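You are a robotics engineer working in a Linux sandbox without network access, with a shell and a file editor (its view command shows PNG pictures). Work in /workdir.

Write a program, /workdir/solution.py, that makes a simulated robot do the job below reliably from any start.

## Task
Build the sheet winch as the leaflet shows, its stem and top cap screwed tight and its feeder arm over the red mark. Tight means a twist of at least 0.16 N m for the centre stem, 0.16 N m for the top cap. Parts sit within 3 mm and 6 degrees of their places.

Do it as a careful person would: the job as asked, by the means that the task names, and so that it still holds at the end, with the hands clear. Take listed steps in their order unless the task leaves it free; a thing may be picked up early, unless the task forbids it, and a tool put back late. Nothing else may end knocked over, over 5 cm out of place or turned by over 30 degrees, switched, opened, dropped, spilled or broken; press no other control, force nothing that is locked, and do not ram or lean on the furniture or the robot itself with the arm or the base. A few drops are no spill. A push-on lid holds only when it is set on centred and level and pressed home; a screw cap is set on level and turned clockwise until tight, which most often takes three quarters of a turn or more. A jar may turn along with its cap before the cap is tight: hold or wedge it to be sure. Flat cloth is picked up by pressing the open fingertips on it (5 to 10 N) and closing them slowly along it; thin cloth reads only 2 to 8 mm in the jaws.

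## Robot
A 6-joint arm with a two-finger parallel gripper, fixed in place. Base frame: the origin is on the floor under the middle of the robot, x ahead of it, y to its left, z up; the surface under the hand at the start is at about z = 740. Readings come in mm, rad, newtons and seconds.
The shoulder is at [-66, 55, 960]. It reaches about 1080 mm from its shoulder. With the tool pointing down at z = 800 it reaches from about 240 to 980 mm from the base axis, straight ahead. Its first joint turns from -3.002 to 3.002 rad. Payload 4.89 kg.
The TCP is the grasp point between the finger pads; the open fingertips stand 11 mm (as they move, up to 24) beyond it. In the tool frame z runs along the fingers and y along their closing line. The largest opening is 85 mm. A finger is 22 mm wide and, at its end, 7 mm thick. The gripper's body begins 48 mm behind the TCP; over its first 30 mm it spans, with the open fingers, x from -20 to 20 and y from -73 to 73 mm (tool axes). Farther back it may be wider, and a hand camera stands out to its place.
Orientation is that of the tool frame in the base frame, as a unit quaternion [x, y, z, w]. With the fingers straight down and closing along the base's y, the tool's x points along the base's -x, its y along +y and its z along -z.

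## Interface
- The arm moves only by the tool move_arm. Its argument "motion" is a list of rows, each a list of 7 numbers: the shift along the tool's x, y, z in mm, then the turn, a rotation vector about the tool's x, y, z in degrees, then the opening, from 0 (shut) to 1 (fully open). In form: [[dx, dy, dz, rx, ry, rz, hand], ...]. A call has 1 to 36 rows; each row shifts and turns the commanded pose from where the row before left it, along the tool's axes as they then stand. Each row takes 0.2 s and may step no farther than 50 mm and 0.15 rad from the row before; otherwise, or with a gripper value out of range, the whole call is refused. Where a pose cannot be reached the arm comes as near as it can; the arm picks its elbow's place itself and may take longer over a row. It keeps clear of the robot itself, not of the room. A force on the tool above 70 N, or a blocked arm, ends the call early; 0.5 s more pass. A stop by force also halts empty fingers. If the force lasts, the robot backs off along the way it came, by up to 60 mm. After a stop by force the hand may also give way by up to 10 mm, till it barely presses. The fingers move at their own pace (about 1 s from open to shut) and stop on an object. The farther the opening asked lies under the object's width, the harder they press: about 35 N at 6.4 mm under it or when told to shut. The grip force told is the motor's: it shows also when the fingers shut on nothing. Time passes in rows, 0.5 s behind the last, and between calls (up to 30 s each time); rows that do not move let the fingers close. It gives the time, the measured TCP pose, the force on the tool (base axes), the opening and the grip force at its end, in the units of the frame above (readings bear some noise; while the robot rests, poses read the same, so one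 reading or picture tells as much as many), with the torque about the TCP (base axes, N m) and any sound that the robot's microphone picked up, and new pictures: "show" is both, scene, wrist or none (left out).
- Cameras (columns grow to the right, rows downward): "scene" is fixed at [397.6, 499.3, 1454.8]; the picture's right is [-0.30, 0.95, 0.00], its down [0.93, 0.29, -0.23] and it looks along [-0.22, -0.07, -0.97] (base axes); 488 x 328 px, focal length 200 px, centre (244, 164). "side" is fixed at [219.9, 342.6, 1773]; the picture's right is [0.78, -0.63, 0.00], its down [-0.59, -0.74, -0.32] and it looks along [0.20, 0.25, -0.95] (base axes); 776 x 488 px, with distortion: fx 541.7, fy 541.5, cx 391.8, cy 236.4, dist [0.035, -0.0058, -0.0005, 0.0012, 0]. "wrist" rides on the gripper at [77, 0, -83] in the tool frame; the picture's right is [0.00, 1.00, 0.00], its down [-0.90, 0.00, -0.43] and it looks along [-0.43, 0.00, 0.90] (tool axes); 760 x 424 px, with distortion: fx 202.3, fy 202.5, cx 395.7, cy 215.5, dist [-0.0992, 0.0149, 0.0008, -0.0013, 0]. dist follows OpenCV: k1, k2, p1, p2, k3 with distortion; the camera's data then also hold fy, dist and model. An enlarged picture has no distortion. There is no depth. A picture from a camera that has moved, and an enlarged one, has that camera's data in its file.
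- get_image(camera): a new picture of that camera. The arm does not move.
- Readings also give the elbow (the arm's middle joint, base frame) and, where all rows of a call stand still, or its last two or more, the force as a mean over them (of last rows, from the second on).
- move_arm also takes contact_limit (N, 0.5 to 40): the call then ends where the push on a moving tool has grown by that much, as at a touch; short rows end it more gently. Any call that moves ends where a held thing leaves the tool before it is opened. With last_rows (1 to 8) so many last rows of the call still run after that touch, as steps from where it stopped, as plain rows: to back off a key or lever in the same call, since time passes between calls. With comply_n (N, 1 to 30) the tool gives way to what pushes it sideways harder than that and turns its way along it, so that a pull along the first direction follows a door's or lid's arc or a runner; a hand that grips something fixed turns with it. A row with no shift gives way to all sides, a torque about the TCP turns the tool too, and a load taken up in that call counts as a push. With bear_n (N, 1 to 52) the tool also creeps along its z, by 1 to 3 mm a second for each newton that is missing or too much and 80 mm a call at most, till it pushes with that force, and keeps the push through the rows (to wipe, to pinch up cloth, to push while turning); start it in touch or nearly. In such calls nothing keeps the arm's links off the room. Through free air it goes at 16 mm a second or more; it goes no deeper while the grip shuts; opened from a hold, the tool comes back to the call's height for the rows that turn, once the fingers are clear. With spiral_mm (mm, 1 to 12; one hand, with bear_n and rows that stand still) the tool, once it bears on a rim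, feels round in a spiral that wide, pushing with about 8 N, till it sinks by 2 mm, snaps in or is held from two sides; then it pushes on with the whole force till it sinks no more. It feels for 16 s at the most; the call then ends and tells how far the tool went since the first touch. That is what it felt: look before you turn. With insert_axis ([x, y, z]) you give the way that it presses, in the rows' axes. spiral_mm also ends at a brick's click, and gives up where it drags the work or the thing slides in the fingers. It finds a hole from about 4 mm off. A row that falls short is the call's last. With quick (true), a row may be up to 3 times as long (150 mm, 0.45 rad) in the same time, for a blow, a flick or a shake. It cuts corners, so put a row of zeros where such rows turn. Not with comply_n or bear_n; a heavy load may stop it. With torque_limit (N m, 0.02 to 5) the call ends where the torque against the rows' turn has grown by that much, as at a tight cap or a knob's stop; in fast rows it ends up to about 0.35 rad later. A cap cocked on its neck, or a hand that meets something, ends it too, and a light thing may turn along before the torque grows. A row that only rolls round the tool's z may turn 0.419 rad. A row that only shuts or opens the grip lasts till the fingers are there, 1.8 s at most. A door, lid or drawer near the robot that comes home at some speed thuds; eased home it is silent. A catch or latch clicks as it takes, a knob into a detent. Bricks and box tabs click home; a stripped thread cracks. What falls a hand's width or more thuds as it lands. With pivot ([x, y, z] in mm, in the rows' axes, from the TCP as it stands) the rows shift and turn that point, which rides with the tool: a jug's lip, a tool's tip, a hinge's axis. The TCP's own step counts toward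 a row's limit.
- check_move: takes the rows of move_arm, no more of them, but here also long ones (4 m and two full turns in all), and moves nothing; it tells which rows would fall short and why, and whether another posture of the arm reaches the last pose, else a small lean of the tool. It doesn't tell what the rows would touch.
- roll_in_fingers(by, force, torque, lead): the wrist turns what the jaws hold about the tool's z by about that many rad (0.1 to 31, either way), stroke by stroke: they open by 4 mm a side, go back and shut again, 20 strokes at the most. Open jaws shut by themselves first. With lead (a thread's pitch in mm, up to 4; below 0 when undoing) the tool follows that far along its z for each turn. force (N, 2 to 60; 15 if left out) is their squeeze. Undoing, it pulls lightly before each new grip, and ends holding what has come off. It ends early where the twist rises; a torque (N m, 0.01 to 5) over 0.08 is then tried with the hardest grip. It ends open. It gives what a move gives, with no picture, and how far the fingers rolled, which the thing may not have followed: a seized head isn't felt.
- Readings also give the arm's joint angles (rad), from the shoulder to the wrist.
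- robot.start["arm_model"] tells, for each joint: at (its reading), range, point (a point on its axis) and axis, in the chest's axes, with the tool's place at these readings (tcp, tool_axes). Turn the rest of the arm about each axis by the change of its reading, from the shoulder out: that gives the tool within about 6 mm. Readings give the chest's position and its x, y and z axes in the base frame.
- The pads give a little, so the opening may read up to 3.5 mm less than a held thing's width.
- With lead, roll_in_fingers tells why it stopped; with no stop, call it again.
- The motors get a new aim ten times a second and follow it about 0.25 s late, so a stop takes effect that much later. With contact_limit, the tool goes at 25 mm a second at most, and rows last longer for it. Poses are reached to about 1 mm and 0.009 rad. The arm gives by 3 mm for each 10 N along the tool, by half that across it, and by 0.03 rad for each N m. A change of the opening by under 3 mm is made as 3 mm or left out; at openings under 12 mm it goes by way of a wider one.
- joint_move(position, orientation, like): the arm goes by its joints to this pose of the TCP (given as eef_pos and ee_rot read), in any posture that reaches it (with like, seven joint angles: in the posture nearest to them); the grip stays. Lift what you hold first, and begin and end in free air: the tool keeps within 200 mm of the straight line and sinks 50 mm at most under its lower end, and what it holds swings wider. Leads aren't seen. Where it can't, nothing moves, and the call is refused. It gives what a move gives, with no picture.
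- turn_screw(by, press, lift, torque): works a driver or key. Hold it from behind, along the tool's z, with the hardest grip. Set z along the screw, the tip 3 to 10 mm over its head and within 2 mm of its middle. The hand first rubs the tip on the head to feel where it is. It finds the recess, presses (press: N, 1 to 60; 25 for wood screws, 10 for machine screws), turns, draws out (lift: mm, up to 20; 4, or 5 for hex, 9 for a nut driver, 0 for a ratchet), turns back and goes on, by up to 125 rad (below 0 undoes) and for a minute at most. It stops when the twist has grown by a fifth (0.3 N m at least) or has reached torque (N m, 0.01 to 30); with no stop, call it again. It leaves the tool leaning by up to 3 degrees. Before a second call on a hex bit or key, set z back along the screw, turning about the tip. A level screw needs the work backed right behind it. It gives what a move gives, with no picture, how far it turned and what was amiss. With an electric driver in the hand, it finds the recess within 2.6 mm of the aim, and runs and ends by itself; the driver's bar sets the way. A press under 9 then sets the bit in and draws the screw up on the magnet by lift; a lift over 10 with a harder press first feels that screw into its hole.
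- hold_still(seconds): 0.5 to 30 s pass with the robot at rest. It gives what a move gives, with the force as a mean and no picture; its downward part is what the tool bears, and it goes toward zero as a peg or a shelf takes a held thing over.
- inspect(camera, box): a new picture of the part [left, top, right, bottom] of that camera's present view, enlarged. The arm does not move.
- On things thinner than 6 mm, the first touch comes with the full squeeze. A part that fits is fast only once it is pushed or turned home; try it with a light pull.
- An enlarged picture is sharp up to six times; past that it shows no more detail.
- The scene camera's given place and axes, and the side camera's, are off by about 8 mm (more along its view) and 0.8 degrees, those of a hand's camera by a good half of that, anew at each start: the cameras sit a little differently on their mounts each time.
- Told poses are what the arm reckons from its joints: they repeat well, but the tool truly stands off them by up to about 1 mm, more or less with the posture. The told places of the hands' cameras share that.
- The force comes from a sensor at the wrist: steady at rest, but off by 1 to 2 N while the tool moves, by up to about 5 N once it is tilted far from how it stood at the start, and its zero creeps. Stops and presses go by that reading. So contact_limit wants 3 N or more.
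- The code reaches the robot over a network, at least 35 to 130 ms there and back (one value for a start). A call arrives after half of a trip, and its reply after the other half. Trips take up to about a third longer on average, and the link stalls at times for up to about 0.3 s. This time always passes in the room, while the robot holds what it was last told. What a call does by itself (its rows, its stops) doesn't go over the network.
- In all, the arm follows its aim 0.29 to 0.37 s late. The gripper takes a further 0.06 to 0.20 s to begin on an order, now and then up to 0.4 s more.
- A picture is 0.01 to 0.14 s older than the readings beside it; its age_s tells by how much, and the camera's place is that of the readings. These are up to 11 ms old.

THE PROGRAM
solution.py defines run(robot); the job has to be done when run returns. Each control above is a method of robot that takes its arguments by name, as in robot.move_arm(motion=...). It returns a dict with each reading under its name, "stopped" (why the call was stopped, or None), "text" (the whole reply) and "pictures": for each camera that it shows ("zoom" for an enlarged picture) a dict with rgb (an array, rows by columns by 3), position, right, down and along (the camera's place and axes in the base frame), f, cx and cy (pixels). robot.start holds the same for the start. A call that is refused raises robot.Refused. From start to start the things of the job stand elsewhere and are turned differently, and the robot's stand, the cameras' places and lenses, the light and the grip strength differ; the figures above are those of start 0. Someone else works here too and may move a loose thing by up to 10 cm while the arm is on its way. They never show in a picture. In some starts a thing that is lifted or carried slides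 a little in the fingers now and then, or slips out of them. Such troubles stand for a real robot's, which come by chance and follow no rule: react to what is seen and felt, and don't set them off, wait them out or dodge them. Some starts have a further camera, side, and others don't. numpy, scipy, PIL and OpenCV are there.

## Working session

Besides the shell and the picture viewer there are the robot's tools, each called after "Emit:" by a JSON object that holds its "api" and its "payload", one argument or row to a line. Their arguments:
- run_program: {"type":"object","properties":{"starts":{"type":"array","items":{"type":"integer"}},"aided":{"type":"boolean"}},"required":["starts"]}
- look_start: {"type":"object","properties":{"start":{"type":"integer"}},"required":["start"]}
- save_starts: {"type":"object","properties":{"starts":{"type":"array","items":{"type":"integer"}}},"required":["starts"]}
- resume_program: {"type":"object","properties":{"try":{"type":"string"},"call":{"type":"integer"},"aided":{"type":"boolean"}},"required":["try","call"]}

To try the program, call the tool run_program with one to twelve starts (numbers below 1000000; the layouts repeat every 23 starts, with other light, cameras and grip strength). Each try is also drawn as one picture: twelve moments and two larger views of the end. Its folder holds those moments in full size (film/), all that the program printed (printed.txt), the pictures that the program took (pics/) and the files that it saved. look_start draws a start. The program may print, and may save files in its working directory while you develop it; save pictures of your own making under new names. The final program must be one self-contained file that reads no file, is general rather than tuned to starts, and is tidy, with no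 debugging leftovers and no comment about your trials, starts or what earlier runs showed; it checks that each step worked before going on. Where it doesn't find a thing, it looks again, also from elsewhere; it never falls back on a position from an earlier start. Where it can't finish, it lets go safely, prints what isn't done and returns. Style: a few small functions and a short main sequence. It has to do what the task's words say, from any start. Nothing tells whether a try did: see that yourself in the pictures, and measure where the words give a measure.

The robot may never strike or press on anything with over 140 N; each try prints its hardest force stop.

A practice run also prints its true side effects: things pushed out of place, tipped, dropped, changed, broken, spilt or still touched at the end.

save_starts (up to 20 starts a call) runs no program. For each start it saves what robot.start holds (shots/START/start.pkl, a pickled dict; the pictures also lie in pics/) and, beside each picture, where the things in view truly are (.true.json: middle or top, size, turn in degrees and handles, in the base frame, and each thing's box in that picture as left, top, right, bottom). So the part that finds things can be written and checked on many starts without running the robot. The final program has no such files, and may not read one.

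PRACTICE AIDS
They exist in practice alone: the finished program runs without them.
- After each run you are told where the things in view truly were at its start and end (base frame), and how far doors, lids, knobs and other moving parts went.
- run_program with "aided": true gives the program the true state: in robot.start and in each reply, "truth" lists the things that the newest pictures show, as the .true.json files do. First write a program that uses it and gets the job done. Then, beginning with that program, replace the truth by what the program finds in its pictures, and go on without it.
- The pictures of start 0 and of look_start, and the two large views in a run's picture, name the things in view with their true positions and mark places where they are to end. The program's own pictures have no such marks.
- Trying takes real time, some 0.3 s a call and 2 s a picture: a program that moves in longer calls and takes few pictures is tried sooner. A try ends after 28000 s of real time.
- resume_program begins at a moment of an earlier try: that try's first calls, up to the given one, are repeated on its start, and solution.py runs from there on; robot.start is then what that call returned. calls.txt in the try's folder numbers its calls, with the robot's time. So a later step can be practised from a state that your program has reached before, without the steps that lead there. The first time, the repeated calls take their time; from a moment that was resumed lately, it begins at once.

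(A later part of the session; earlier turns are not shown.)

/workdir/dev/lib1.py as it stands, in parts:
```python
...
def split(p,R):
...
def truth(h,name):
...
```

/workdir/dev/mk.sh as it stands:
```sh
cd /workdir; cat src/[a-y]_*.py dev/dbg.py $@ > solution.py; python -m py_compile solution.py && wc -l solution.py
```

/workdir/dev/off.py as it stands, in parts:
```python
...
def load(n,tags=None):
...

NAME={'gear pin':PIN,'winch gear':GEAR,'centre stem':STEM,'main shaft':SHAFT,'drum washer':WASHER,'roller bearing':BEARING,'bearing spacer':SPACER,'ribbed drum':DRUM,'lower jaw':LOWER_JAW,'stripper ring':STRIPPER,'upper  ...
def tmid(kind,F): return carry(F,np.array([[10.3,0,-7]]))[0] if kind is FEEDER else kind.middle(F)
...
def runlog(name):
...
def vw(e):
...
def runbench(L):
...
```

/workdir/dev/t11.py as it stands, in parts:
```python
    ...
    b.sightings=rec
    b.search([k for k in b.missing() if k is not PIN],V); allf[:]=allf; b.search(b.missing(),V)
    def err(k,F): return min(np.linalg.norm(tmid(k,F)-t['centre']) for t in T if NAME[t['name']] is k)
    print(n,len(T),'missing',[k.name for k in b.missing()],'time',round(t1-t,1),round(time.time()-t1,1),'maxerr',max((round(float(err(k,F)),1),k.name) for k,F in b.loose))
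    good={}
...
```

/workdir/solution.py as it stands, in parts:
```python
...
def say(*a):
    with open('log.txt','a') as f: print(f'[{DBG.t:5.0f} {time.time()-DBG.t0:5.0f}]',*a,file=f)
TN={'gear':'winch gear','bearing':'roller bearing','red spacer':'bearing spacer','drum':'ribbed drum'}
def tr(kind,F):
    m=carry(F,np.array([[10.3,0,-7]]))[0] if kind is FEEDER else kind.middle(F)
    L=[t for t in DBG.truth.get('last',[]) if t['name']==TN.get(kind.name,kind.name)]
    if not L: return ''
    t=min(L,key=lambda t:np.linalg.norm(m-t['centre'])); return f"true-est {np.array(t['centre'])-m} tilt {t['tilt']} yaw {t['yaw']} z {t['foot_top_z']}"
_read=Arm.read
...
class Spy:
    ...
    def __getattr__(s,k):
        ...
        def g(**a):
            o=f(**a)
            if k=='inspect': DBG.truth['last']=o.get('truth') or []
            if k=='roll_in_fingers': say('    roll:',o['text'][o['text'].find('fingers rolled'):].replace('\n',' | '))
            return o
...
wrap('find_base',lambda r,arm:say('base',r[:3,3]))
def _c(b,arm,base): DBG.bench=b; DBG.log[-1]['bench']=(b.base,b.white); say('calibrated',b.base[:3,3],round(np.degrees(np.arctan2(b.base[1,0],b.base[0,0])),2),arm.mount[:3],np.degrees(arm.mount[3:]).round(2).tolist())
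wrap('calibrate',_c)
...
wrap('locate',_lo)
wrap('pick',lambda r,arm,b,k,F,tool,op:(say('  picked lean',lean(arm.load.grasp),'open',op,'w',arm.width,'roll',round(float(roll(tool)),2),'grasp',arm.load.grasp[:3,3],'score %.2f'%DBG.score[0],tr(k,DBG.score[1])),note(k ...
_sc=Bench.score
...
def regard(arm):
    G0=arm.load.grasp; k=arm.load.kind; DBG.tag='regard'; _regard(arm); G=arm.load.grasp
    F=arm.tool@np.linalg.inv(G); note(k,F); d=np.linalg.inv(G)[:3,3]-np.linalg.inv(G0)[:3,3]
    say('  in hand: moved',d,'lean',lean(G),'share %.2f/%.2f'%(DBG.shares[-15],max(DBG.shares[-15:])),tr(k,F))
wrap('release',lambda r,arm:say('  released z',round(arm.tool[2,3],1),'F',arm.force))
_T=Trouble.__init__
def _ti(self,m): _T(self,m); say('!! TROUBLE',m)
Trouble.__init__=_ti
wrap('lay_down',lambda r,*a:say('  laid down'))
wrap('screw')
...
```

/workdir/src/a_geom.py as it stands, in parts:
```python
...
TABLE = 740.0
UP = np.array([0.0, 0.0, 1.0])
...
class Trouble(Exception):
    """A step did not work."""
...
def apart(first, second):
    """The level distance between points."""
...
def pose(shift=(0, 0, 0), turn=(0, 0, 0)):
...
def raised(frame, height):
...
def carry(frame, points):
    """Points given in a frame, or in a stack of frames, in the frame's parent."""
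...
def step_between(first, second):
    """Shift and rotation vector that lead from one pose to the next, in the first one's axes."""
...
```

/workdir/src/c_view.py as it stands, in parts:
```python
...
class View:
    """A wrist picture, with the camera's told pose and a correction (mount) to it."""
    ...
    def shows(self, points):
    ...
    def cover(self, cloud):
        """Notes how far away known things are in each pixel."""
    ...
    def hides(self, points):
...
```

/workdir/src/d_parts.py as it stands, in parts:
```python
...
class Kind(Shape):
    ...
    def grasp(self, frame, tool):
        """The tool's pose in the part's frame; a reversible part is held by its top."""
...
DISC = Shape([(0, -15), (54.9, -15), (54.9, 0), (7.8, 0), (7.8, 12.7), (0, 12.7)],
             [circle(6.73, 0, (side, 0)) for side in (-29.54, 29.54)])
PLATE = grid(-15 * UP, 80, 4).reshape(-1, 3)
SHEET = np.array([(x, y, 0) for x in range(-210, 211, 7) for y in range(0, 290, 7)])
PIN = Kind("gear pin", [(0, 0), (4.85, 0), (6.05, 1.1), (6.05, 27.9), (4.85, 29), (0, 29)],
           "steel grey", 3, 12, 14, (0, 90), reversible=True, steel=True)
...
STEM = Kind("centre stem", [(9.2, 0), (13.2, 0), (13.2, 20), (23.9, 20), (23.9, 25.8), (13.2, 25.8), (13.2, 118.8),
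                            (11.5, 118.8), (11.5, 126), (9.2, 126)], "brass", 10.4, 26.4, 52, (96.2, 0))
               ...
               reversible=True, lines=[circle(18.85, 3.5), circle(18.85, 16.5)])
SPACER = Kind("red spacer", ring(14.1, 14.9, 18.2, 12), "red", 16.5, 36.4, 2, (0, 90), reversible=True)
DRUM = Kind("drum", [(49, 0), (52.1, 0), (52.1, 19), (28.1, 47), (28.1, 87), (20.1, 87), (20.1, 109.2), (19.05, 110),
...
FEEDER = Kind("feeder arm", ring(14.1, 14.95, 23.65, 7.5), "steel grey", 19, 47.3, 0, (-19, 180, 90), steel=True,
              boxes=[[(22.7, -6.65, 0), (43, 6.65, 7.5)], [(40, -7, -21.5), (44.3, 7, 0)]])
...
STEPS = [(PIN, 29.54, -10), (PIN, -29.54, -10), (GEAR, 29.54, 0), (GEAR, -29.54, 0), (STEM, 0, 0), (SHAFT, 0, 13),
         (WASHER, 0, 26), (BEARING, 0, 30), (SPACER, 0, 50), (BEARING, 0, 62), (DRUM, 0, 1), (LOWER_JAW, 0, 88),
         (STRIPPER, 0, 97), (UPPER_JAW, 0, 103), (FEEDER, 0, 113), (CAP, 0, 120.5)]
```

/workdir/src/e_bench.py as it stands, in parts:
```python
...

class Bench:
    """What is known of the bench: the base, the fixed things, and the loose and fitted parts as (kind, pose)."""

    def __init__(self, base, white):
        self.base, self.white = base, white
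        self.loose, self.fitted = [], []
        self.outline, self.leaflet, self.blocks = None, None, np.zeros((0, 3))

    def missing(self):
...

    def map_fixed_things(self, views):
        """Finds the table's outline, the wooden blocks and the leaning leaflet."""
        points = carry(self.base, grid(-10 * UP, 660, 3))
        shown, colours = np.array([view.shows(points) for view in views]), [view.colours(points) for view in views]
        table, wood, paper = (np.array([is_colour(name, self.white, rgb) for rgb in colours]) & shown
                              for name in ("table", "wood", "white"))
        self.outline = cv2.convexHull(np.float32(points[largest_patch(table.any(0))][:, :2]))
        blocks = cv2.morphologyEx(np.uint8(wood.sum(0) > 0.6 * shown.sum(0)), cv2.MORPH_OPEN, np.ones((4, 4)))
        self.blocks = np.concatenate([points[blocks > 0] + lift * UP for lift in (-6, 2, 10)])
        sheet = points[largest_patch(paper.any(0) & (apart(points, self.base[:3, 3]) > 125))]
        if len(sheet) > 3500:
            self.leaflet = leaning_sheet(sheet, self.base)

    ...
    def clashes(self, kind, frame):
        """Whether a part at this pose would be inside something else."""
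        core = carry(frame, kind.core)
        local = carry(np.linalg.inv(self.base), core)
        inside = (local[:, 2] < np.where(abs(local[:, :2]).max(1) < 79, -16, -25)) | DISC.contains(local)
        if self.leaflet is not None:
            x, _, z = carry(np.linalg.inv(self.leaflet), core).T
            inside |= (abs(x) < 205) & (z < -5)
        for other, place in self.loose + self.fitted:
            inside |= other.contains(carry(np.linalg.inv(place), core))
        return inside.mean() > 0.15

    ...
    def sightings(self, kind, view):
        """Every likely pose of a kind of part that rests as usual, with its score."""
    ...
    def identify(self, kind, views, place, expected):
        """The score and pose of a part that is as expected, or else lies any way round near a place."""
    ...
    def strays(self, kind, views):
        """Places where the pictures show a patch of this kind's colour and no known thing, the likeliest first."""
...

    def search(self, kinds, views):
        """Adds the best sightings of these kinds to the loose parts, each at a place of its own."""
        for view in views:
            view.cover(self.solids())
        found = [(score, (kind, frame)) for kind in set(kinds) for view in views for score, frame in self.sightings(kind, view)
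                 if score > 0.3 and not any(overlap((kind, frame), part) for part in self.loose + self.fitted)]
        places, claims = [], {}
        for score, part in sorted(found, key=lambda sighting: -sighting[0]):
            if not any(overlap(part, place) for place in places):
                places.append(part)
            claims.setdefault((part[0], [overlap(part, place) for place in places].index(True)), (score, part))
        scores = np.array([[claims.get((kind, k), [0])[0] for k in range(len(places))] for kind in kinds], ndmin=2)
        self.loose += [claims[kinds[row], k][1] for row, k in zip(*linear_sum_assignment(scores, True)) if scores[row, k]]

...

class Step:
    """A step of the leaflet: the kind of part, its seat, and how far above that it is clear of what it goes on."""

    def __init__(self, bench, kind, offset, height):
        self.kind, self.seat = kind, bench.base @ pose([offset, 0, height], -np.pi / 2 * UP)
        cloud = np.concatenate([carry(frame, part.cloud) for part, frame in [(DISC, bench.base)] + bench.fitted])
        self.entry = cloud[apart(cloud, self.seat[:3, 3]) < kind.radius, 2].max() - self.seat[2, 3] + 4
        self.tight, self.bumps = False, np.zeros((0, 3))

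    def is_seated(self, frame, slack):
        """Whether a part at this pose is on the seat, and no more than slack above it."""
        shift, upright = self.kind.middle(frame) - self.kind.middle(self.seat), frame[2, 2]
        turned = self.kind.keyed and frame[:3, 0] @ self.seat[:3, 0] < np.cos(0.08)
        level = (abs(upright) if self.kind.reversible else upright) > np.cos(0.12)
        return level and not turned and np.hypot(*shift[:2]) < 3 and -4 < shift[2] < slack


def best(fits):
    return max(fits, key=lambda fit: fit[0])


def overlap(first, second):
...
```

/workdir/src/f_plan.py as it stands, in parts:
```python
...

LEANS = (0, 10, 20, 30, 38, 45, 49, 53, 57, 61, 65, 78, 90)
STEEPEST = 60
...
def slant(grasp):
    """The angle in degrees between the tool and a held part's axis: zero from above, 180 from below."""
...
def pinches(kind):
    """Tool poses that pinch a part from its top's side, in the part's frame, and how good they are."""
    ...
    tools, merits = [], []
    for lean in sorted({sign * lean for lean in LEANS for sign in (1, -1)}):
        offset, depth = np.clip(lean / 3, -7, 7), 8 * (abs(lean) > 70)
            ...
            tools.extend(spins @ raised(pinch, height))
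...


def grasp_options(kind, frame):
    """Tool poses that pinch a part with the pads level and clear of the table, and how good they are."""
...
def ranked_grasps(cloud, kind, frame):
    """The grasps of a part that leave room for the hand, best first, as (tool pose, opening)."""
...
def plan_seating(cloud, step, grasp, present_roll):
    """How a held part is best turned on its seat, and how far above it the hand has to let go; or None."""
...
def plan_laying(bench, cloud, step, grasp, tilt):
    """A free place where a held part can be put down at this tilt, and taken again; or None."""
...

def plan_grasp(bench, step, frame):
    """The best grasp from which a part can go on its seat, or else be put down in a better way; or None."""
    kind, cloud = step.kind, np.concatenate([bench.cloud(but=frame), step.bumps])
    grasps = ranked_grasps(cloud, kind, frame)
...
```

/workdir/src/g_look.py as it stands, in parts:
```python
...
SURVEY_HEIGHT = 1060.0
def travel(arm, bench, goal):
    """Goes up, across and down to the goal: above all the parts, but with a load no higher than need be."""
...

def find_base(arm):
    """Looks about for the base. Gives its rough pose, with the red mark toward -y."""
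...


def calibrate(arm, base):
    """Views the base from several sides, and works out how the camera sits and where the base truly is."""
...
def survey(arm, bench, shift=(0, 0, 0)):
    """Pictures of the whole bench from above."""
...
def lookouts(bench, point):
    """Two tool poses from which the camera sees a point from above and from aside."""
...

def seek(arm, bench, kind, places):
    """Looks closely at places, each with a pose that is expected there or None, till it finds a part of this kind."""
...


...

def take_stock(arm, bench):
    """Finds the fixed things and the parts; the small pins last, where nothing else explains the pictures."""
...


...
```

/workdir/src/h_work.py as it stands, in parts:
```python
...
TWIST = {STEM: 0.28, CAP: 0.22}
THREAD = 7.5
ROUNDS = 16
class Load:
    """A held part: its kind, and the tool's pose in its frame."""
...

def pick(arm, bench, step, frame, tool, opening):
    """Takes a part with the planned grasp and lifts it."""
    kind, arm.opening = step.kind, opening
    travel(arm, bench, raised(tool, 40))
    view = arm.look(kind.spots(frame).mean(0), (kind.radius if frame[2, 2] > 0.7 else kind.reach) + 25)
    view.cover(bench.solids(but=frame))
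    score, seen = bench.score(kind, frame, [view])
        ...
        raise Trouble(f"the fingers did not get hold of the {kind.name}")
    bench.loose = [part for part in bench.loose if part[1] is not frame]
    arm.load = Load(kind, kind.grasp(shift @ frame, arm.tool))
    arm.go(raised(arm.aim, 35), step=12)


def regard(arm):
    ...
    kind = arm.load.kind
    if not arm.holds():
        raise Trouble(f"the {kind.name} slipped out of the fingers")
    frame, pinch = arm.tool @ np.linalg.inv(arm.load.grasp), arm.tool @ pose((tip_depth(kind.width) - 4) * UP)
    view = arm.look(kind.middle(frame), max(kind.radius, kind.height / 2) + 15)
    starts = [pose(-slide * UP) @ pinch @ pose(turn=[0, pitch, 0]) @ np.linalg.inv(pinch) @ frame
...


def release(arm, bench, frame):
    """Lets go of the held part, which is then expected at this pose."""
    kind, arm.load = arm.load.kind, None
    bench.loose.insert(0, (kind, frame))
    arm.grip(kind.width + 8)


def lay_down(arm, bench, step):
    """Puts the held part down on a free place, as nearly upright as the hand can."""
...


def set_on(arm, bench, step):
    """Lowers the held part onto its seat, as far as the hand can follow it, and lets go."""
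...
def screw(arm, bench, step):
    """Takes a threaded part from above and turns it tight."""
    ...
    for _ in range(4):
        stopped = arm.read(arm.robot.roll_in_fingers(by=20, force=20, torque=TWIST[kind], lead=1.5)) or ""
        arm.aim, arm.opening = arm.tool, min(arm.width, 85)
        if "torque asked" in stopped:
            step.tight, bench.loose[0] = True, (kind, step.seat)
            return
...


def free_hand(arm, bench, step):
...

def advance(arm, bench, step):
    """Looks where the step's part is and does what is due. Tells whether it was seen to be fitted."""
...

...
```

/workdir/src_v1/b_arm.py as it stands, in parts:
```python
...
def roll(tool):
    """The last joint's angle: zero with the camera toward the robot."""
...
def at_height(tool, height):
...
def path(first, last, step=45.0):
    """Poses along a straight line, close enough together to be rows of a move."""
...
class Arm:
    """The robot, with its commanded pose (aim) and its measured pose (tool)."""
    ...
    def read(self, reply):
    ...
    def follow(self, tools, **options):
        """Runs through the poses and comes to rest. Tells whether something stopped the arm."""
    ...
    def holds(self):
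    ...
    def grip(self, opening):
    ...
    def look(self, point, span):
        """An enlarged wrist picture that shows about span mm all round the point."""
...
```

```bash
cd /workdir && python - <<'EOF'
s=open('src/e_bench.py').read()
a=s.index('class Step'); b=s.index('def best(')
s=s[:a]+s[b:]
a=s.index('class Bench'); b=s.index('    def map_fixed')
s=s[:a]+'''class Part:
    """The part for a step of the leaflet: its seat, and its pose (frame) while it lies at a known place.

    At entry above the seat it is just clear of what it goes on. At the bumps, the fingers failed to get hold of it.
    """

    def __init__(self, kind, seat, below):
        self.kind, self.seat, self.frame = kind, seat, None
        self.entry = below[apart(below, seat[:3, 3]) < kind.radius, 2].max() - seat[2, 3] + 4
        self.fitted, self.tight, self.bumps = False, False, np.zeros((0, 3))

    def is_seated(self, slack):
        """Whether the part is on its seat, or no more than slack above it."""
        shift, upright = self.kind.middle(self.frame) - self.kind.middle(self.seat), self.frame[2, 2]
        turned = self.kind.keyed and self.frame[:3, 0] @ self.seat[:3, 0] < np.cos(0.08)
        level = (abs(upright) if self.kind.reversible else upright) > np.cos(0.12)
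        return level and not turned and np.hypot(*shift[:2]) < 3 and -4 < shift[2] < slack


class Bench:
    """What is known of the bench: the base, the fixed things and the parts."""

    def __init__(self, base, white):
        self.base, self.white, self.parts = base, white, []
        self.outline, self.leaflet, self.blocks = None, None, np.zeros((0, 3))
        below = carry(base, DISC.cloud)
        for kind, offset, height in STEPS:
            self.parts.append(Part(kind, base @ pose([offset, 0, height], -np.pi / 2 * UP), below))
            below = np.concatenate([below, carry(self.parts[-1].seat, kind.cloud)])

    def known(self, but=None):
        return [(part.kind, part.frame) for part in self.parts if part.frame is not None and part is not but]

    def missing(self):
        return [part for part in self.parts if part.frame is None]

    def solids(self, but=None):
        """Points over the base and the parts, but for one."""
        clouds = [carry(frame, kind.cloud) for kind, frame in [(DISC, self.base)] + self.known(but)]
        return np.concatenate(clouds + [carry(self.base, PLATE)])

    def cloud(self, but=None):
        """Points over everything on the bench, but for one part and a block that it lies on."""
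        clouds = [self.solids(but), self.blocks]
        if but and but.frame[2, 3] > TABLE + 12 and abs(but.frame[2, 2]) > 0.99:
            clouds[1] = self.blocks[apart(self.blocks, but.frame[:3, 3]) > 36]
        if self.leaflet is not None:
            clouds.append(carry(self.leaflet, SHEET))
        return np.concatenate(clouds)

'''+s[b:]
s=s.replace("for other, place in self.loose + self.fitted:","for other, place in self.known():")
a=s.index('    def search'); b=s.index('def best(')
s=s[:a]+'''    def search(self, parts, views):
        """Gives these parts the best sightings of their kinds, each at a place of its own."""
        for view in views:
            view.cover(self.solids())
        found = [(score, (kind, frame)) for kind in {part.kind for part in parts} for view in views
                 for score, frame in self.sightings(kind, view)
                 if score > 0.3 and not any(overlap((kind, frame), other) for other in self.known())]
        places, claims = [], {}
        for score, thing in sorted(found, key=lambda sighting: -sighting[0]):
            if not any(overlap(thing, place) for place in places):
                places.append(thing)
            claims.setdefault((thing[0], [overlap(thing, place) for place in places].index(True)), (score, thing[1]))
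        offers = [[claims.get((part.kind, k), (0, None)) for k in range(len(places))] for part in parts]
        scores = np.array([[score for score, _ in row] for row in offers], ndmin=2)
        for row, column in zip(*linear_sum_assignment(scores, maximize=True)):
            parts[row].frame = offers[row][column][1]

    def refresh(self, view):
        """Brings the loose parts in the middle of a picture up to date, and looks in it for those that have gone."""
        gone = []
        for part in self.parts:
            if part.fitted or part.frame is None or apart(part.kind.middle(part.frame), view.target) > 110:
                continue
            view.cover(self.solids(but=part))
            spots = part.kind.spots(part.frame)
            if view.shows(spots).all() and view.hides(spots).mean() < 0.3:
                score, frame = self.score(part.kind, part.frame, [view])
                part.frame = frame if score > 0.2 else None
                gone += [part] * (part.frame is None)
        self.search(gone, [view])


'''+s[b:]
open('src/e_bench.py','w').write(s)

s=open('src/f_plan.py').read()
s=s.replace('step, frame):\n    """The best grasp from which a part can go on its seat, or else','part):\n    """The best grasp from which a part can go on its seat, or else')
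s=s.replace("kind, cloud = step.kind, np.concatenate([bench.cloud(but=frame), step.bumps])","kind, frame, cloud = part.kind, part.frame, np.concatenate([bench.cloud(but=part), part.bumps])")
import re
s=re.sub(r'\bstep\b','part',s)
open('src/f_plan.py','w').write(s)

s=open('src/g_look.py').read()
s=s[:s.index('def seek(')]+'''def seek(arm, bench, part, places):
    """Looks closely at places, each with a pose that is expected there or None, till it finds the part."""
    for place, expected in places:
        middle, views = place + 8 * UP if expected is None else part.kind.middle(expected), []
        for tool in lookouts(bench, middle):
            travel(arm, bench, tool)
            views.append(arm.look(middle, part.kind.reach + 40))
        score, frame = bench.identify(part.kind, views, place, expected)
        if score > 0.3:
            part.frame = frame
            return


def seek_missing(arm, bench, views):
    for part in bench.missing():
        seek(arm, bench, part, bench.strays(part.kind, views)[:3])


def take_stock(arm, bench):
    """Finds the fixed things and the parts; the small pins last, where nothing else explains the pictures."""
    views = survey(arm, bench)
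    bench.map_fixed_things(views)
    bench.search([part for part in bench.parts if part.kind is not PIN], views)
    bench.search(bench.missing(), views)
    seek_missing(arm, bench, views)


def places(arm, bench, part, expected, view):
    """Where to look for a part, the likeliest places first."""
    kind, seat = part.kind, part.seat
    if expected is not None:
        yield np.r_[kind.middle(expected)[:2], carry(expected, kind.cloud)[:, 2].min()], expected
    yield from bench.strays(kind, [view])[:4]
    yield seat[:3, 3], seat
    yield from bench.strays(kind, survey(arm, bench))[:6]
    for spot in carry(bench.base, np.array([(x, y, -15) for x in (-45, 45) for y in (-45, 45)])):
        yield spot, None
    for lift in np.arange(part.entry, 20, -30):
        yield seat[:3, 3] + (lift - 15) * UP, None
    for shift in ((95, 70, 0), (-50, -90, 0)):
        yield from bench.strays(kind, survey(arm, bench, shift))[:6]


def locate(arm, bench, part):
    """Finds a part and its neighbours afresh. One that was lost is sought under the hand first."""
    expected = part.frame
    middle = np.r_[arm.tool[:2, 3] if expected is None else part.kind.middle(expected)[:2], TABLE + 8]
    travel(arm, bench, lookouts(bench, middle)[0])
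    view, arm.opening, part.frame = arm.look(middle, 140), 85, None
    bench.refresh(view)
    seek(arm, bench, part, places(arm, bench, part, expected, view))
    if part.frame is None:
        raise Trouble(f"the {part.kind.name} was not found")
    seek_missing(arm, bench, [view])


'''
open('src/g_look.py','w').write(s)

s=open('src/h_work.py').read()
s=s.replace("def pick(arm, bench, step, frame, tool, opening):","def pick(arm, bench, part, tool, opening):")
s=s.replace("kind, arm.opening = step.kind, opening","kind, frame, arm.opening = part.kind, part.frame, opening")
s=s.replace("bench.solids(but=frame)","bench.solids(but=part)")
s=s.replace('''    bench.loose = [part for part in bench.loose if part[1] is not frame]
    arm.load = Load(kind, kind.grasp(shift @ frame, arm.tool))''','''    arm.load, part.frame = Load(kind, kind.grasp(shift @ frame, arm.tool)), None''')
s=s.replace('''def release(arm, bench, frame):
    """Lets go of the held part, which is then expected at this pose."""
    kind, arm.load = arm.load.kind, None
    bench.loose.insert(0, (kind, frame))
    arm.grip(kind.width + 8)''','''def release(arm, part, frame):
    """Lets go of the held part, which is then expected at this pose."""
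    if not arm.holds():
        raise Trouble(f"the {part.kind.name} slipped out of the fingers")
    arm.grip(part.kind.width + 8)
    arm.load, part.frame = None, frame''')
s=s.replace('''            if not arm.holds():
                raise Trouble(f"the {kind.name} slipped out of the fingers")
            return release(arm, bench, place)''','''            return release(arm, part, place)''')
s=s.replace('''        if not arm.holds():
            raise Trouble(f"the {kind.name} slipped out of the fingers")
        if arm.tool[2, 3] < tool[2, 3] + lift + (THREAD if kind in TWIST else 2.5):
            return release(arm, bench, step.seat)''','''        if not arm.holds() or arm.tool[2, 3] < tool[2, 3] + lift + (THREAD if kind in TWIST else 2.5):
            return release(arm, part, part.seat)''')
s=s.replace("step.tight, bench.loose[0] = True, (kind, step.seat)","part.tight, part.frame = True, part.seat")
s=s[:s.index('def advance')]+'''def advance(arm, bench, part):
    """Looks where a part is, and does what is due next."""
    free_hand(arm, bench, part)
    locate(arm, bench, part)
    threaded = part.kind in TWIST
    if part.is_seated(3) and (part.tight or not threaded):
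        part.fitted, part.frame = True, part.seat
    elif threaded and (part.tight or part.is_seated(THREAD + 1)):
        screw(arm, bench, part)
    else:
        plan = plan_grasp(bench, part)
        if plan is None:
            raise Trouble(f"the hand can't get at the {part.kind.name}")
        pick(arm, bench, part, *plan)
        set_on(arm, bench, part)


def fit(arm, bench, part):
    """Works on a part till it is seen to be fitted."""
    for _ in range(ROUNDS):
        try:
            advance(arm, bench, part)
        except (Trouble, arm.robot.Refused) as trouble:
            print(f"Trying again: {trouble}.")
        if part.fitted:
            return
    free_hand(arm, bench, part)
    raise Trouble(f"the {part.kind.name} could not be fitted")


def run(robot):
    arm, done = Arm(robot), 0
    try:
        bench = calibrate(arm, find_base(arm))
        take_stock(arm, bench)
        for part in bench.parts:
            fit(arm, bench, part)
            done += 1
        print("The winch is built.")
    except (Trouble, robot.Refused) as trouble:
        print(f"Stopped: {trouble}. Not fitted: {', '.join(kind.name for kind, *_ in STEPS[done:])}.")
    arm.follow(path(arm.aim, at_height(arm.aim, SURVEY_HEIGHT)))
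'''
s=re.sub(r'\bstep\b(?!=)','part',s)
open('src/h_work.py','w').write(s)
EOF
grep -n "step" src/h_work.py src/f_plan.py | cut -c1-150
cat > dev/dbg.py <<'EOF'


# ======== debug harness
import time, pickle, functools, traceback
np.set_printoptions(suppress=True,precision=1,linewidth=220)
class DBG: t=0; truth={}; log=[]; tag=''; n=0; t0=time.time(); pics=0; bench=None; limit=9000
def say(*a):
    with open('log.txt','a') as f: print(f'[{DBG.t:5.0f} {time.time()-DBG.t0:5.0f}]',*a,file=f)
TN={'gear':'winch gear','bearing':'roller bearing','red spacer':'bearing spacer','drum':'ribbed drum'}
def tr(kind,F):
    m=carry(F,np.array([[10.3,0,-7]]))[0] if kind is FEEDER else kind.middle(F)
    L=[t for t in DBG.truth.get('last',[]) if t['name']==TN.get(kind.name,kind.name)]
    if not L: return 'no-truth'
    t=min(L,key=lambda t:np.linalg.norm(m-t['centre'])); return f"true-est {np.array(t['centre'])-m} tilt {t['tilt']} yaw {t['yaw']} z {t['foot_top_z']}"
def tilt(F): return round(float(np.degrees(np.arccos(np.clip(F[2,2],-1,1)))))
_read=Arm.read
def _r(self,reply):
    DBG.t=reply['time']; DBG.reply=reply; s=_read(self,reply)
    snd=[l for l in reply['text'].split('\n') if 'sound' in l or 'heard' in l]
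    if s or snd: say('    stop:',(s or '').replace('the force on the tool changed by as much as was asked; the commanded pose now lies on the row\'s line, as far along as the tool got','touch')[:120],'F',self.force,'z',round(self.tool[2,3],1),'w',self.width,snd or '')
    return s
Arm.read=_r
_vi=View.__init__
def _i(self,picture,*a):
    _vi(self,picture,*a); self.pic={k:(cv2.imencode('.jpg',v[...,::-1],[1,96])[1] if k=='rgb' else v) for k,v in picture.items()}
View.__init__=_i
_look=Arm.look
def _l(self,point,span):
    if time.time()-DBG.t0>DBG.limit: raise SystemError('out of time')
    v=_look(self,point,span); DBG.log.append(dict(tag=DBG.tag,t=DBG.t,pic=v.pic,tool=v.tool,target=np.array(point),mount=self.mount.copy(),truth=DBG.truth.get('last'),state=[(p.frame,p.fitted) for p in DBG.bench.parts] if DBG.bench else None)); DBG.view=v; return v
Arm.look=_l
class Spy:
    def __init__(s,r): s.r=r; s.start=r.start; s.Refused=r.Refused
    def __getattr__(s,k):
        f=getattr(s.r,k)
        def g(**a):
            o=f(**a)
            if k=='inspect': DBG.truth['last']=o.get('truth') or []
            if k=='roll_in_fingers': say('    roll:',o['text'][o['text'].find('fingers rolled'):].replace('\n',' | ')[:200])
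            return o
        return g
def wrap(name,after=None):
    f=globals()[name]
    def g(*a,**k):
        old=DBG.tag; DBG.tag=name
        try: r=f(*a,**k)
        finally: DBG.tag=old
        if after: after(r,*a,**k)
        return r
    globals()[name]=g
def lean(G): return round(float(slant(G)),1)
def note(kind,F): DBG.log[-1].setdefault('items',[]).append((kind.name,F))
wrap('find_base',lambda r,arm:say('base',r[:3,3]))
def _c(b,arm,base): DBG.bench=b; DBG.log[-1]['bench']=(b.base,b.white); say('calibrated',b.base[:3,3],round(np.degrees(np.arctan2(b.base[1,0],b.base[0,0])),2),arm.mount[:3],np.degrees(arm.mount[3:]).round(2).tolist())
wrap('calibrate',_c)
def _s(r,arm,b):
    DBG.log[-1]['fixed']=(b.outline,b.leaflet,b.blocks); say('stock missing',[p.kind.name for p in b.missing()],'leaflet',b.leaflet is not None)
wrap('take_stock',_s)
wrap('survey',lambda *a:say('  survey'))
wrap('seek'); wrap('locate'); wrap('screw')
_id=Bench.identify
def _ident(self,kind,views,place,expected):
    t=time.time(); s,F=_id(self,kind,views,place,expected); DBG.log[-1]['ident']=(kind.name,place,expected,s,F)
    if F is not None: note(kind,F); DBG.log[-2]['items']=[(kind.name,F)]
    say(f'  ident {kind.name} {"exp" if expected is not None else "any"} {place.round()} {s:.2f}',*([f'tilt {tilt(F)}',tr(kind,F)] if F is not None else []),f'({time.time()-t:.0f}s)'); return s,F
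Bench.identify=_ident
_rfr=Bench.refresh
def _refresh(self,view):
    old=[p.frame for p in self.parts]; _rfr(self,view)
    for p,F in zip(self.parts,old):
        if F is not None and (p.frame is None or np.linalg.norm(p.frame[:3,3]-F[:3,3])>10): say('  refresh:',p.kind.name,'gone' if p.frame is None else 'moved',tr(p.kind,F if p.frame is None else p.frame))
Bench.refresh=_refresh
_fit=fit
def fit(arm,b,part): say(f'== {b.parts.index(part)} {part.kind.name}'); _fit(arm,b,part)
wrap('pick',lambda r,arm,b,p,tool,op:(say('  picked slant',lean(arm.load.grasp),'tool',lean(tool),'open',op,'w',arm.width,'roll',round(float(roll(tool)),2),'grasp',arm.load.grasp[:3,3],'score %.2f'%DBG.score[0],tr(p.kind,DBG.score[1])),note(p.kind,DBG.score[1])))
_sc=Bench.score
def _score(self,*a): DBG.score=_sc(self,*a); return DBG.score
Bench.score=_score
_rf=refine
def refine(*a,**k): r=_rf(*a,**k); DBG.shares.append(r[1]); return r
DBG.shares=[]
_regard=regard
def regard(arm):
    G0=arm.load.grasp; k=arm.load.kind; DBG.tag='regard'; _regard(arm); G=arm.load.grasp; DBG.log[-1]['grasp']=(k.name,G0)
    F=arm.tool@np.linalg.inv(G); note(k,F); d=np.linalg.inv(G)[:3,3]-np.linalg.inv(G0)[:3,3]
    say('  in hand: moved',d,'slant',lean(G),'share %.2f/%.2f'%(DBG.shares[-15],max(DBG.shares[-15:])),tr(k,F))
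wrap('release',lambda r,arm,p,F:say('  released z',round(arm.tool[2,3],1),'tilt',tilt(F),'F',arm.force))
_T=Trouble.__init__
def _ti(self,m): _T(self,m); say('!! TROUBLE',m)
Trouble.__init__=_ti
wrap('lay_down',lambda r,*a:say('  laid down'))
_run=run
def run(robot):
    DBG.t0=time.time()
    try: _run(Spy(robot))
    except BaseException: say(traceback.format_exc()); print(traceback.format_exc()[-300:])
    n=sum(p.fitted for p in DBG.bench.parts); print('end',n); say('end',n); pickle.dump(DBG.log,open('log.pkl','wb'))
print=lambda *a,_p=print,**k: _p(*a,**k) if k or not str(a[0]).startswith('Trying') else None
EOF
cat >> dev/off.py <<'EOF'
def bench_at(L,i):
    b=runbench(L); b.outline,b.leaflet,b.blocks=[e['fixed'] for e in L if 'fixed' in e][0]
    for p,(F,f) in zip(b.parts,L[i]['state']): p.frame,p.fitted=F,f
    return b
EOF
python - <<'EOF'
s=open('/workdir/dev/t11.py').read()
s=s.replace("b.search([k for k in b.missing() if k is not PIN],V); allf[:]=allf;","b.search([p for p in b.parts if p.kind is not PIN],V);").replace("[k.name for k in b.missing()]","[p.kind.name for p in b.missing()]").replace("b.loose","b.known()")
open('/workdir/dev/t11.py','w').write(s)
EOF
cat > dev/t26.py <<'EOF'
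# plans for the start layouts
exec(open('dev/off.py').read())
for n in sys.argv[1:]:
    L=runlog(n); b=runbench(L); b.outline,b.leaflet,b.blocks,K=pickle.load(open(f'data/bench_{n}.pkl','rb'))
    for name,F in K:
        p=[p for p in b.missing() if p.kind.name==name][0]; p.frame=F
    out=[]
    for p in b.parts:
        t=time.time(); r=plan_grasp(b,p)
        if r is None: out.append(f'{p.kind.name}:NONE')
        else:
            G=p.kind.grasp(p.frame,r[0]); s=plan_seating(b.cloud(but=p),p,G,0)
            out.append(f'{p.kind.name[-4:]}:{slant(G):.0f}/{r[1]-p.kind.width:.0f}/{s[1] if s else None}({time.time()-t:.0f})')
        p.frame,p.fitted=p.seat,True
    print(n,' '.join(out),flush=True)
EOF
export OMP_NUM_THREADS=1; python dev/t26.py 013_start0 014_start{1,2,3,4,5} > /tmp/a.txt 2>&1 &  python dev/t26.py 014_start{6,7,8,9,10,11} > /tmp/b.txt 2>&1; wait; cat /tmp/a.txt /tmp/b.txt
```

```text
src/h_work.py:20:    if arm.feel(-40 * UP, step=5):
src/h_work.py:45:    arm.go(raised(arm.aim, 35), step=12)
src/h_work.py:96:        if np.linalg.norm(step_between(arm.aim, tool)[1]) > 0.15:
src/h_work.py:99:        arm.feel((lift - entry - 2 * (lift == 0)) * UP, force=6, step=3)
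src/h_work.py:102:        arm.go(raised(tool, entry + 15), step=15)
src/h_work.py:113:    if arm.feel(-40 * UP, step=5):
013_start0  pin:-0/14/0.0(4)  pin:-20/14/0.0(2) gear:-0/14/0.0(2) gear:-0/14/0.0(3) stem:-49/14/0.0(0) haft:-20/14/0.0(2) sher:-0/14/48.0(1) ring:-0/14/39.0(1) acer:-0/14/21.0(1) ring:-0/14/6.0(1) drum:-0/14/0.0(1)  jaw:-0/14/0.0(1) ring:-0/14/0.0(0)  jaw:-10/14/0.0(1)  arm:10/14/0.0(0)  cap:-0/14/0.0(1)
014_start1  pin:-0/14/0.0(3)  pin:-0/14/0.0(4) gear:-0/14/0.0(2) gear:-0/14/0.0(3) stem:53/7/0.0(0) haft:-0/14/0.0(3) sher:-0/14/48.0(2) ring:-0/14/39.0(2) acer:-0/14/21.0(1) ring:-0/14/6.0(1) drum:-20/14/0.0(1)  jaw:-0/14/0.0(1) ring:-0/14/0.0(0)  jaw:-0/14/0.0(1)  arm:-10/14/0.0(1)  cap:-0/14/0.0(1)
014_start2  pin:-0/14/0.0(3)  pin:-0/14/0.0(3) gear:-0/14/0.0(1) gear:-0/14/0.0(2) stem:-78/14/None(0) haft:-10/14/0.0(1) sher:-0/14/48.0(1) ring:-0/14/39.0(2) acer:-0/14/21.0(2) ring:-0/14/6.0(2) drum:-10/14/0.0(1)  jaw:-0/14/0.0(1) ring:-0/14/0.0(1)  jaw:-0/14/0.0(1)  arm:-10/14/0.0(1)  cap:-0/14/0.0(1)
014_start3  pin:-0/14/0.0(4)  pin:-0/14/0.0(3) gear:-0/14/0.0(3) gear:-20/14/0.0(1) stem:-57/14/0.0(1) haft:-0/14/0.0(4) sher:-0/14/48.0(1) ring:-0/14/39.0(1) acer:-0/14/21.0(3) ring:-0/14/6.0(1) drum:-0/14/0.0(2)  jaw:-0/14/0.0(1) ring:-0/14/0.0(0)  jaw:-0/14/0.0(1)  arm:-20/14/0.0(3)  cap:-0/14/0.0(2)
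014_start4  pin:-0/14/0.0(3)  pin:-0/14/0.0(2) gear:-0/14/0.0(3) gear:-0/14/0.0(3) stem:-49/14/0.0(0) haft:-0/14/0.0(3) sher:-0/14/48.0(1) ring:-0/14/39.0(2) acer:-0/14/21.0(1) ring:-0/14/6.0(2) drum:-0/14/0.0(2)  jaw:-0/14/0.0(1) ring:-0/14/0.0(0)  jaw:-0/14/0.0(1)  arm:-10/14/0.0(1)  cap:-0/14/0.0(1)
014_start5  pin:-0/14/0.0(3)  pin:-0/14/0.0(4) gear:-0/14/0.0(2) gear:-20/14/0.0(1) stem:-49/14/0.0(0) haft:-10/14/0.0(2) sher:-0/14/48.0(1) ring:-0/14/39.0(1) acer:-0/14/21.0(2) ring:-0/14/6.0(1) drum:-0/14/0.0(2)  jaw:-0/14/0.0(1) ring:-0/14/0.0(0)  jaw:-0/14/0.0(1)  arm:-10/14/0.0(1)  cap:-0/14/0.0(2)
014_start6  pin:-0/14/0.0(3)  pin:-0/14/0.0(3) gear:-0/14/0.0(3) gear:-0/14/0.0(3) centre stem:NONE haft:-0/14/0.0(3) sher:-0/14/48.0(1) ring:-0/14/39.0(2) acer:-0/14/21.0(1) ring:-0/14/6.0(1) drum:-10/14/0.0(1)  jaw:-0/14/0.0(1) ring:-0/14/0.0(0)  jaw:-0/14/0.0(1)  arm:-20/14/0.0(1)  cap:-0/14/0.0(1)
014_start7  pin:-0/14/0.0(2)  pin:-0/14/0.0(3) gear:-0/14/0.0(3) gear:-0/14/0.0(1) stem:-49/7/0.0(0) haft:-0/14/0.0(4) sher:-0/14/48.0(1) ring:-20/14/36.0(1) acer:-0/14/21.0(2) ring:-0/14/6.0(1) drum:-0/14/0.0(2)  jaw:-0/14/0.0(1) ring:-0/14/0.0(0)  jaw:-0/14/0.0(1)  arm:10/14/0.0(0)  cap:-0/14/0.0(2)
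014_start8  pin:-0/14/0.0(4)  pin:-0/14/0.0(3) gear:-0/14/0.0(4) gear:-0/14/0.0(2) stem:-49/14/0.0(0) haft:-0/14/0.0(3) sher:-0/14/48.0(1) ring:-0/14/39.0(1) acer:-0/14/21.0(1) ring:-0/14/6.0(2) drum:-0/14/0.0(1)  jaw:-0/14/0.0(1) ring:-0/14/0.0(0)  jaw:-0/14/0.0(2)  arm:-10/14/0.0(1)  cap:-0/14/0.0(2)
014_start9  pin:-0/14/0.0(4)  pin:-0/14/0.0(2) gear:-0/14/0.0(5) gear:-0/14/0.0(3) stem:-57/14/0.0(0) haft:-0/14/0.0(4) sher:-0/14/48.0(1) ring:-0/14/39.0(1) acer:10/14/21.0(2) ring:-0/14/6.0(2) drum:-0/14/0.0(2)  jaw:-0/14/0.0(1) ring:-0/14/0.0(0)  jaw:-0/14/0.0(1)  arm:-10/14/0.0(4)  cap:-0/14/0.0(1)
014_start10  pin:-0/14/0.0(3)  pin:-0/14/0.0(2) gear:-0/14/0.0(2) gear:-0/14/0.0(2) stem:-49/14/0.0(0) haft:-0/14/0.0(3) sher:-0/14/48.0(1) ring:-0/14/39.0(1) acer:-0/14/21.0(2) ring:-0/14/6.0(1) drum:-20/14/0.0(1)  jaw:-0/14/0.0(1) ring:-0/14/0.0(1)  jaw:-0/14/0.0(1)  arm:-10/14/0.0(1)  cap:-0/14/0.0(1)
014_start11  pin:-30/14/0.0(1)  pin:-0/14/0.0(4) gear:-0/14/0.0(5) gear:-0/14/0.0(4) stem:-49/14/0.0(1) haft:-0/14/0.0(4) sher:-0/14/48.0(2) ring:-0/14/39.0(2) acer:-0/14/21.0(2) ring:-0/14/6.0(1) drum:-0/14/0.0(2)  jaw:-0/14/0.0(2) ring:-10/14/0.0(0)  jaw:-0/14/0.0(1)  arm:-10/14/0.0(1)  cap:-0/14/0.0(1)
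```

```bash
cd /workdir && for n in 2 6; do grep -A9 "== 4" runs/014_start$n/printed.txt | cut -c1-200 | head -14; done; cat > /tmp/d.py <<'EOF'
exec(open('dev/off.py').read())
n='014_start6'
L=runlog(n); b=runbench(L); b.outline,b.leaflet,b.blocks,K=pickle.load(open(f'data/bench_{n}.pkl','rb'))
for name,F in K:
    p=[p for p in b.missing() if p.kind.name==name][0]; p.frame=F
for p in b.parts[:4]: p.frame=p.seat
p=b.parts[4]; print(p.frame)
T,m=grasp_options(STEM,p.frame); print(len(T),sorted(set(slant(STEM.grasp(p.frame,T)).round())))
cloud=b.cloud(but=p); G=ranked_grasps(cloud,STEM,p.frame); print([round(float(slant(STEM.grasp(p.frame,g[0])))) for g in G])
for g in G[:5]: print(plan_laying(b,cloud,p,STEM.grasp(p.frame,g[0]),96.2))
EOF
python /tmp/d.py
```

```text
[  220   428] == 4 centre stem at [158.9 764.7 758.8] tilt 96 true-est [-0.9 -0.7  1.2] tilt 96 yaw 116.0 z [728.0, 792.0]
[  235   447]   picked lean -75.0 open 40.4 w 26.6 roll -0.32 grasp [-21.2   0.1  68.9] score 0.80 true-est [-0.5 -1.   0.8] tilt 96 yaw 116.0 z [728.0, 792.0]
[  235   447] !! TROUBLE the centre stem has to be turned round first
the centre stem has to be turned round first
[  244   465]     stop: stopped in row 9: touch F [ 0.5  0.4 -2.4] T [-0.08, 0.04, 0.04] z 779.2 w 26.6 
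[  245   467]   released z 779.2 F [ 0.5 -0.3  0.2]
[  245   467]   laid down
[  248   474] == 4 centre stem at [382.4 297.  759. ] tilt 96 true-est [-0.4 -1.   1. ] tilt 96 yaw 7.0 z [728.0, 791.0]
[  259   490]   picked lean -45.2 open 40.4 w 26.6 roll 0.19 grasp [-12.7  -0.4  76.5] score 0.85 true-est [-0.5 -0.9  0.2] tilt 96 yaw 7.0 z [728.0, 791.0]
[  266   504]   in hand: moved [-0.1 -0.4  1. ] lean -44.5 share 0.72/0.72 true-est [-0.8 -0.3 -0.4] tilt 0 yaw -150.0 z [798.0, 924.0]
[  269   510]     stop: stopped in row 8: touch F [-0.2 -0.1 -3.5] T [0.12, -0.02, 0.07] z 844.5 w 26.6 
[  271   512]   released z 844.6 F [ 0.3  0.5 -0.8]
[  278   600]     roll: fingers rolled: 18.326 | strokes: 7
[  345   629]     roll: fingers rolled: 0.314 | strokes: 2 | stopped: the twist at the wrist rose to the torque asked for
[  219   447] == 4 centre stem at [ 27.9 905.5 756.9] tilt 95 true-est [ 1.1 -1.5  3.1] tilt 96 yaw 118.0 z [728.0, 791.0]
[  235   469]   picked lean -105.1 open 40.4 w 26.8 roll -0.31 grasp [-25.5   0.3  56.5] score 0.61 true-est [ 1.8 -2.1  0.6] tilt 96 yaw 118.0 z [728.0, 791.0]
[  235   469] !! TROUBLE the centre stem has to be turned round first
the centre stem has to be turned round first
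[  244   488]     stop: stopped in row 9: touch F [-1.1 -0.7 -2. ] T [0.12, -0.11, 0.03] z 783.1 w 26.8 
[  245   489]   released z 783.2 F [-0.4 -0.5  0.3]
[  245   489]   laid down
[  249   495] == 4 centre stem at [202.5 436.7 759.1] tilt 96 true-est [ 0.5 -1.7 -0.1] tilt 96 yaw 61.0 z [725.0, 794.0]
[  261   510]     stop: stopped in row 4: the held thing left the tool; the commanded pose is now the measured one F [1.  2.  1.2] T [-0.17, -0.05, 0.23] z 805.8 w 14.3 
[  261   510] !! TROUBLE the arm was stopped on its way
the arm was stopped on its way
[  262   511]   released z 805.8 F [1.2 2.  1.2]
[  284   573] survey missing [] leaflet True
[  313   595] == 4 centre stem at [206.7 440.6 759.1] tilt 96 true-est [ 0.3 -1.6  0.9] tilt 96 yaw 76.0 z [720.0, 799.0]
[[  0.04  -0.98  -0.18  38.85]
 [ -0.08  -0.18   0.98 843.57]
 [ -1.    -0.03  -0.09 766.14]
 [  0.     0.     0.     1.  ]]
0 []
[]
```

```bash
cd /workdir && python - <<'EOF'
s=open('src/f_plan.py').read()
s=s.replace("LEANS = (0, 10, 20, 30, 38, 45, 49, 53, 57, 61, 65, 78, 90)","LEANS = (0, 10, 20, 30, 38, 45, 49, 53, 57, 61, 65, 78, 90, 105, 120, 135)")
s=s.replace("for lean in LEANS for sign in (1, -1)})","for lean in LEANS for sign in (1, -1) if lean <= 90 or kind.height > 100})")
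open('src/f_plan.py','w').write(s)
EOF
python /tmp/d.py | head -12
cat > dev/e10.py <<'EOF'

# ---- forced drops: each part is let go once on its way, with this chance
DROP=dict(chance=1.0,done=set(),rng=None)
_set_on=set_on
def set_on(arm,bench,part):
    if DROP['rng'] is None: DROP['rng']=np.random.default_rng(int(bench.base[0,3]*100)+int(time.time()))
    rng=DROP['rng']; k=bench.parts.index(part)
    plan=plan_seating(bench.cloud(),part,arm.load.grasp,roll(arm.aim))
    if k in DROP['done'] or not plan or rng.random()>DROP['chance']: return _set_on(arm,bench,part)
    DROP['done'].add(k); go=arm.go; goals=[]
    arm.go=lambda *g,**kw: goals.extend(g)
    travel(arm,bench,raised(plan[0]@arm.load.grasp,part.entry+15)); del arm.go
    tools=[t for a,b in zip([arm.aim]+goals,goals) for t in path(a,b)]
    steps=[step_between(a,b) for a,b in zip([arm.aim]+tools,tools)][:36]
    n=int(rng.integers(1,len(steps)+1))
    rows=[[*s.tolist(),*np.degrees(t).tolist(),(arm.opening if i<n-2 else min(part.kind.width+12,85))/85] for i,(s,t) in enumerate(steps[:n])]
    arm.read(arm.robot.move_arm(motion=rows)); arm.aim=arm.tool; arm.grip(min(part.kind.width+12,85))
    say('  FORCED DROP at',part.kind.middle(arm.tool@np.linalg.inv(arm.load.grasp)),f'{n}/{len(steps)}')
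    raise Trouble('dropped')
EOF
sh dev/mk.sh
```

```text
[[  0.04  -0.98  -0.18  38.85]
 [ -0.08  -0.18   0.98 843.57]
 [ -1.    -0.03  -0.09 766.14]
 [  0.     0.     0.     1.  ]]
72 [np.float64(-135.0), np.float64(-120.0), np.float64(-105.0), np.float64(105.0), np.float64(120.0), np.float64(135.0)]
[-105, -105, -105, -105, -105, -105, -120, -105, -105, -105, -120, -105, -105, -105, -120, -120, -105, -105, -105, -120, -120, -135, -105, -105, -120, 105, -105, -120, -105, -120, -135, -120, -120, -120, 105, -105, -135, -135, -120, -120, 105, 105, -105, -105, -120, -135, 105, -120, -120, -135, 105, 120, -105, -120, 105, -135, -120, 105, -105, 105, -135, 120, -120, 105, -135, 105, 105, -135, 120, -135, 120, -120, -120, 105, 105, -135, 105, 120, -135, 120, 135, -120, -135, 105, 105, -135, 120, 105, 120, -135, -120, 105, 120, 135, -135, 120, 120, 120, 105, 135, 135, -135, -135, 120, 120, 105, 105, 120, 135, -135, 120, 120, 135, 105, 120, 135, -135, 120, 105, 135, 120, 135, 135, 135, 120, 120, 135, 135, 135, 120, 135, 135, 120, 135, 135, 135, 135, 135]
[[ -0.11   0.     0.99 316.37]
 [ -0.     1.     0.   282.51]
 [ -0.99   0.    -0.11 766.55]
 [  0.     0.     0.     1.  ]]
[[ -0.11  -0.02   0.99 316.37]
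 [ -0.17   0.98   0.   282.51]
1399 solution.py
```

```bash
cd /workdir && cat > dev/t27.py <<'EOF'
exec(open('dev/off.py').read())
P={};N={}
for n in sys.argv[1:]:
    L=runlog(n); b=runbench(L); b.outline,b.leaflet,b.blocks,K=pickle.load(open(f'data/bench_{n}.pkl','rb'))
    C=[e for e in L if e['tag']=='check']; k=0
    for e0,e1 in zip(C[::2],C[1::2]):
        p=b.parts[k]
        if e1['items'][0][0]!=p.kind.name: continue
        V=[vw(e0),vw(e1)]
        for v in V: v.cover(b.solids())
        s,F=best([b.score(p.kind,raised(p.seat,l),V) for l in (0,4,8)]); p.frame=F
        P.setdefault((k,p.kind.name),[]).append((s,p.is_seated(3),(F-p.seat)[2,3]))
        p.frame=p.seat; k+=1
        if k==16: break
        p=b.parts[k]
        for v in V: v.cover(b.solids())
        N.setdefault((k,p.kind.name),[]).append(best([b.score(p.kind,raised(p.seat,l),V) for l in (0,4,8)])[0])
for key in P: print(key,' '.join(f"{s:.2f}{'' if ok else '!'}" for s,ok,dz in P[key]),'| dz',' '.join(f'{dz:.1f}' for *_,dz in P[key][:6]),'| neg',' '.join(f'{s:.2f}' for s in sorted(N.get(key,[]))[-3:]))
EOF
python dev/t27.py 013_start0 014_start{1,2,3,4,5,6,7,8,9,10,11}
```

```text
(0, 'gear pin') 0.97 0.95 0.96 0.98 0.87 0.95 0.92 0.96 0.98 0.95 0.94 0.97 | dz 1.5 1.0 0.6 1.6 0.6 1.0 | neg 
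(1, 'gear pin') 0.99 1.00 0.94 0.99 0.76 0.92 0.92 0.95 0.98 0.99 0.94 | dz 0.5 0.7 0.9 1.2 1.4 0.8 | neg 0.00 0.00 0.00
(2, 'gear') 0.81 0.77 0.75 0.80 0.79 0.78 0.77 0.76 0.83 0.83 0.79 | dz 0.7 0.1 0.8 0.3 0.2 -0.3 | neg 0.00 0.00 0.01
(3, 'gear') 0.79 0.80 0.80 0.76 0.66 0.78 0.74 0.71 0.72 | dz 1.0 0.7 0.5 -0.4 0.5 0.6 | neg 0.01 0.01 0.01
(4, 'centre stem') 0.20 0.23 0.18 0.23 0.26 0.30 0.22 0.17 0.29 | dz 0.5 0.7 0.1 0.5 0.4 0.5 | neg 0.03 0.03 0.03
(5, 'main shaft') 0.91 0.59 0.57 0.93 0.87 0.95 0.83 0.88 0.71 | dz -0.1 0.0 0.1 -0.2 -0.0 -0.3 | neg 0.00 0.00 0.00
(6, 'drum washer') 0.70 0.70 0.70 0.70 0.69 0.73 0.63 0.63 0.84 | dz 1.1 1.0 0.6 0.9 0.6 1.0 | neg 0.00 0.00 0.00
(7, 'bearing') 0.55 0.60 0.55 0.36 0.51 0.52 0.42 0.38 0.54 | dz 1.4 1.0 1.1 0.3 0.2 1.6 | neg 0.00 0.00 0.00
(8, 'red spacer') 0.49 0.49 0.51 0.47 0.48 0.45 0.40 0.45 0.50 | dz 0.4 1.0 0.3 0.8 0.6 0.6 | neg 0.00 0.00 0.00
(9, 'bearing') 0.60 0.50 0.66 0.11 0.66 0.74 0.36 0.43 0.67 | dz 0.4 1.0 1.7 2.2 1.6 1.0 | neg 0.00 0.00 0.00
(10, 'drum') 0.69 0.66 0.66 0.68 0.65 0.69 0.60 0.56 0.70 | dz 0.3 0.5 -0.1 0.5 0.4 0.7 | neg 0.01 0.01 0.02
(11, 'lower jaw') 0.68 0.72 0.73 0.68 0.72 0.70 0.68 0.65 0.75 | dz 0.6 0.6 0.3 0.5 0.3 0.3 | neg 0.06 0.06 0.07
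(12, 'stripper ring') 0.36 0.66 0.69 0.68 0.66 0.74 0.60 0.42 | dz 0.0 0.4 -0.0 -0.0 0.0 -0.0 | neg 0.00 0.00 0.00
(13, 'upper jaw') 0.58 0.66 0.75 0.75 0.73 0.69 0.68 0.73 | dz 0.7 0.5 -0.1 -0.0 0.3 0.4 | neg 0.00 0.00 0.00
(14, 'feeder arm') 0.64 0.66 0.70 0.71 0.58 0.68 0.81 0.67 | dz 0.4 -0.1 -0.6 0.0 -0.2 -0.2 | neg 0.00 0.01 0.01
(15, 'top cap') 0.63 0.73 0.76 0.74 0.64 0.73 0.58 0.62 | dz 1.2 0.8 0.5 1.2 1.2 1.1 | neg 0.10 0.12 0.12
```

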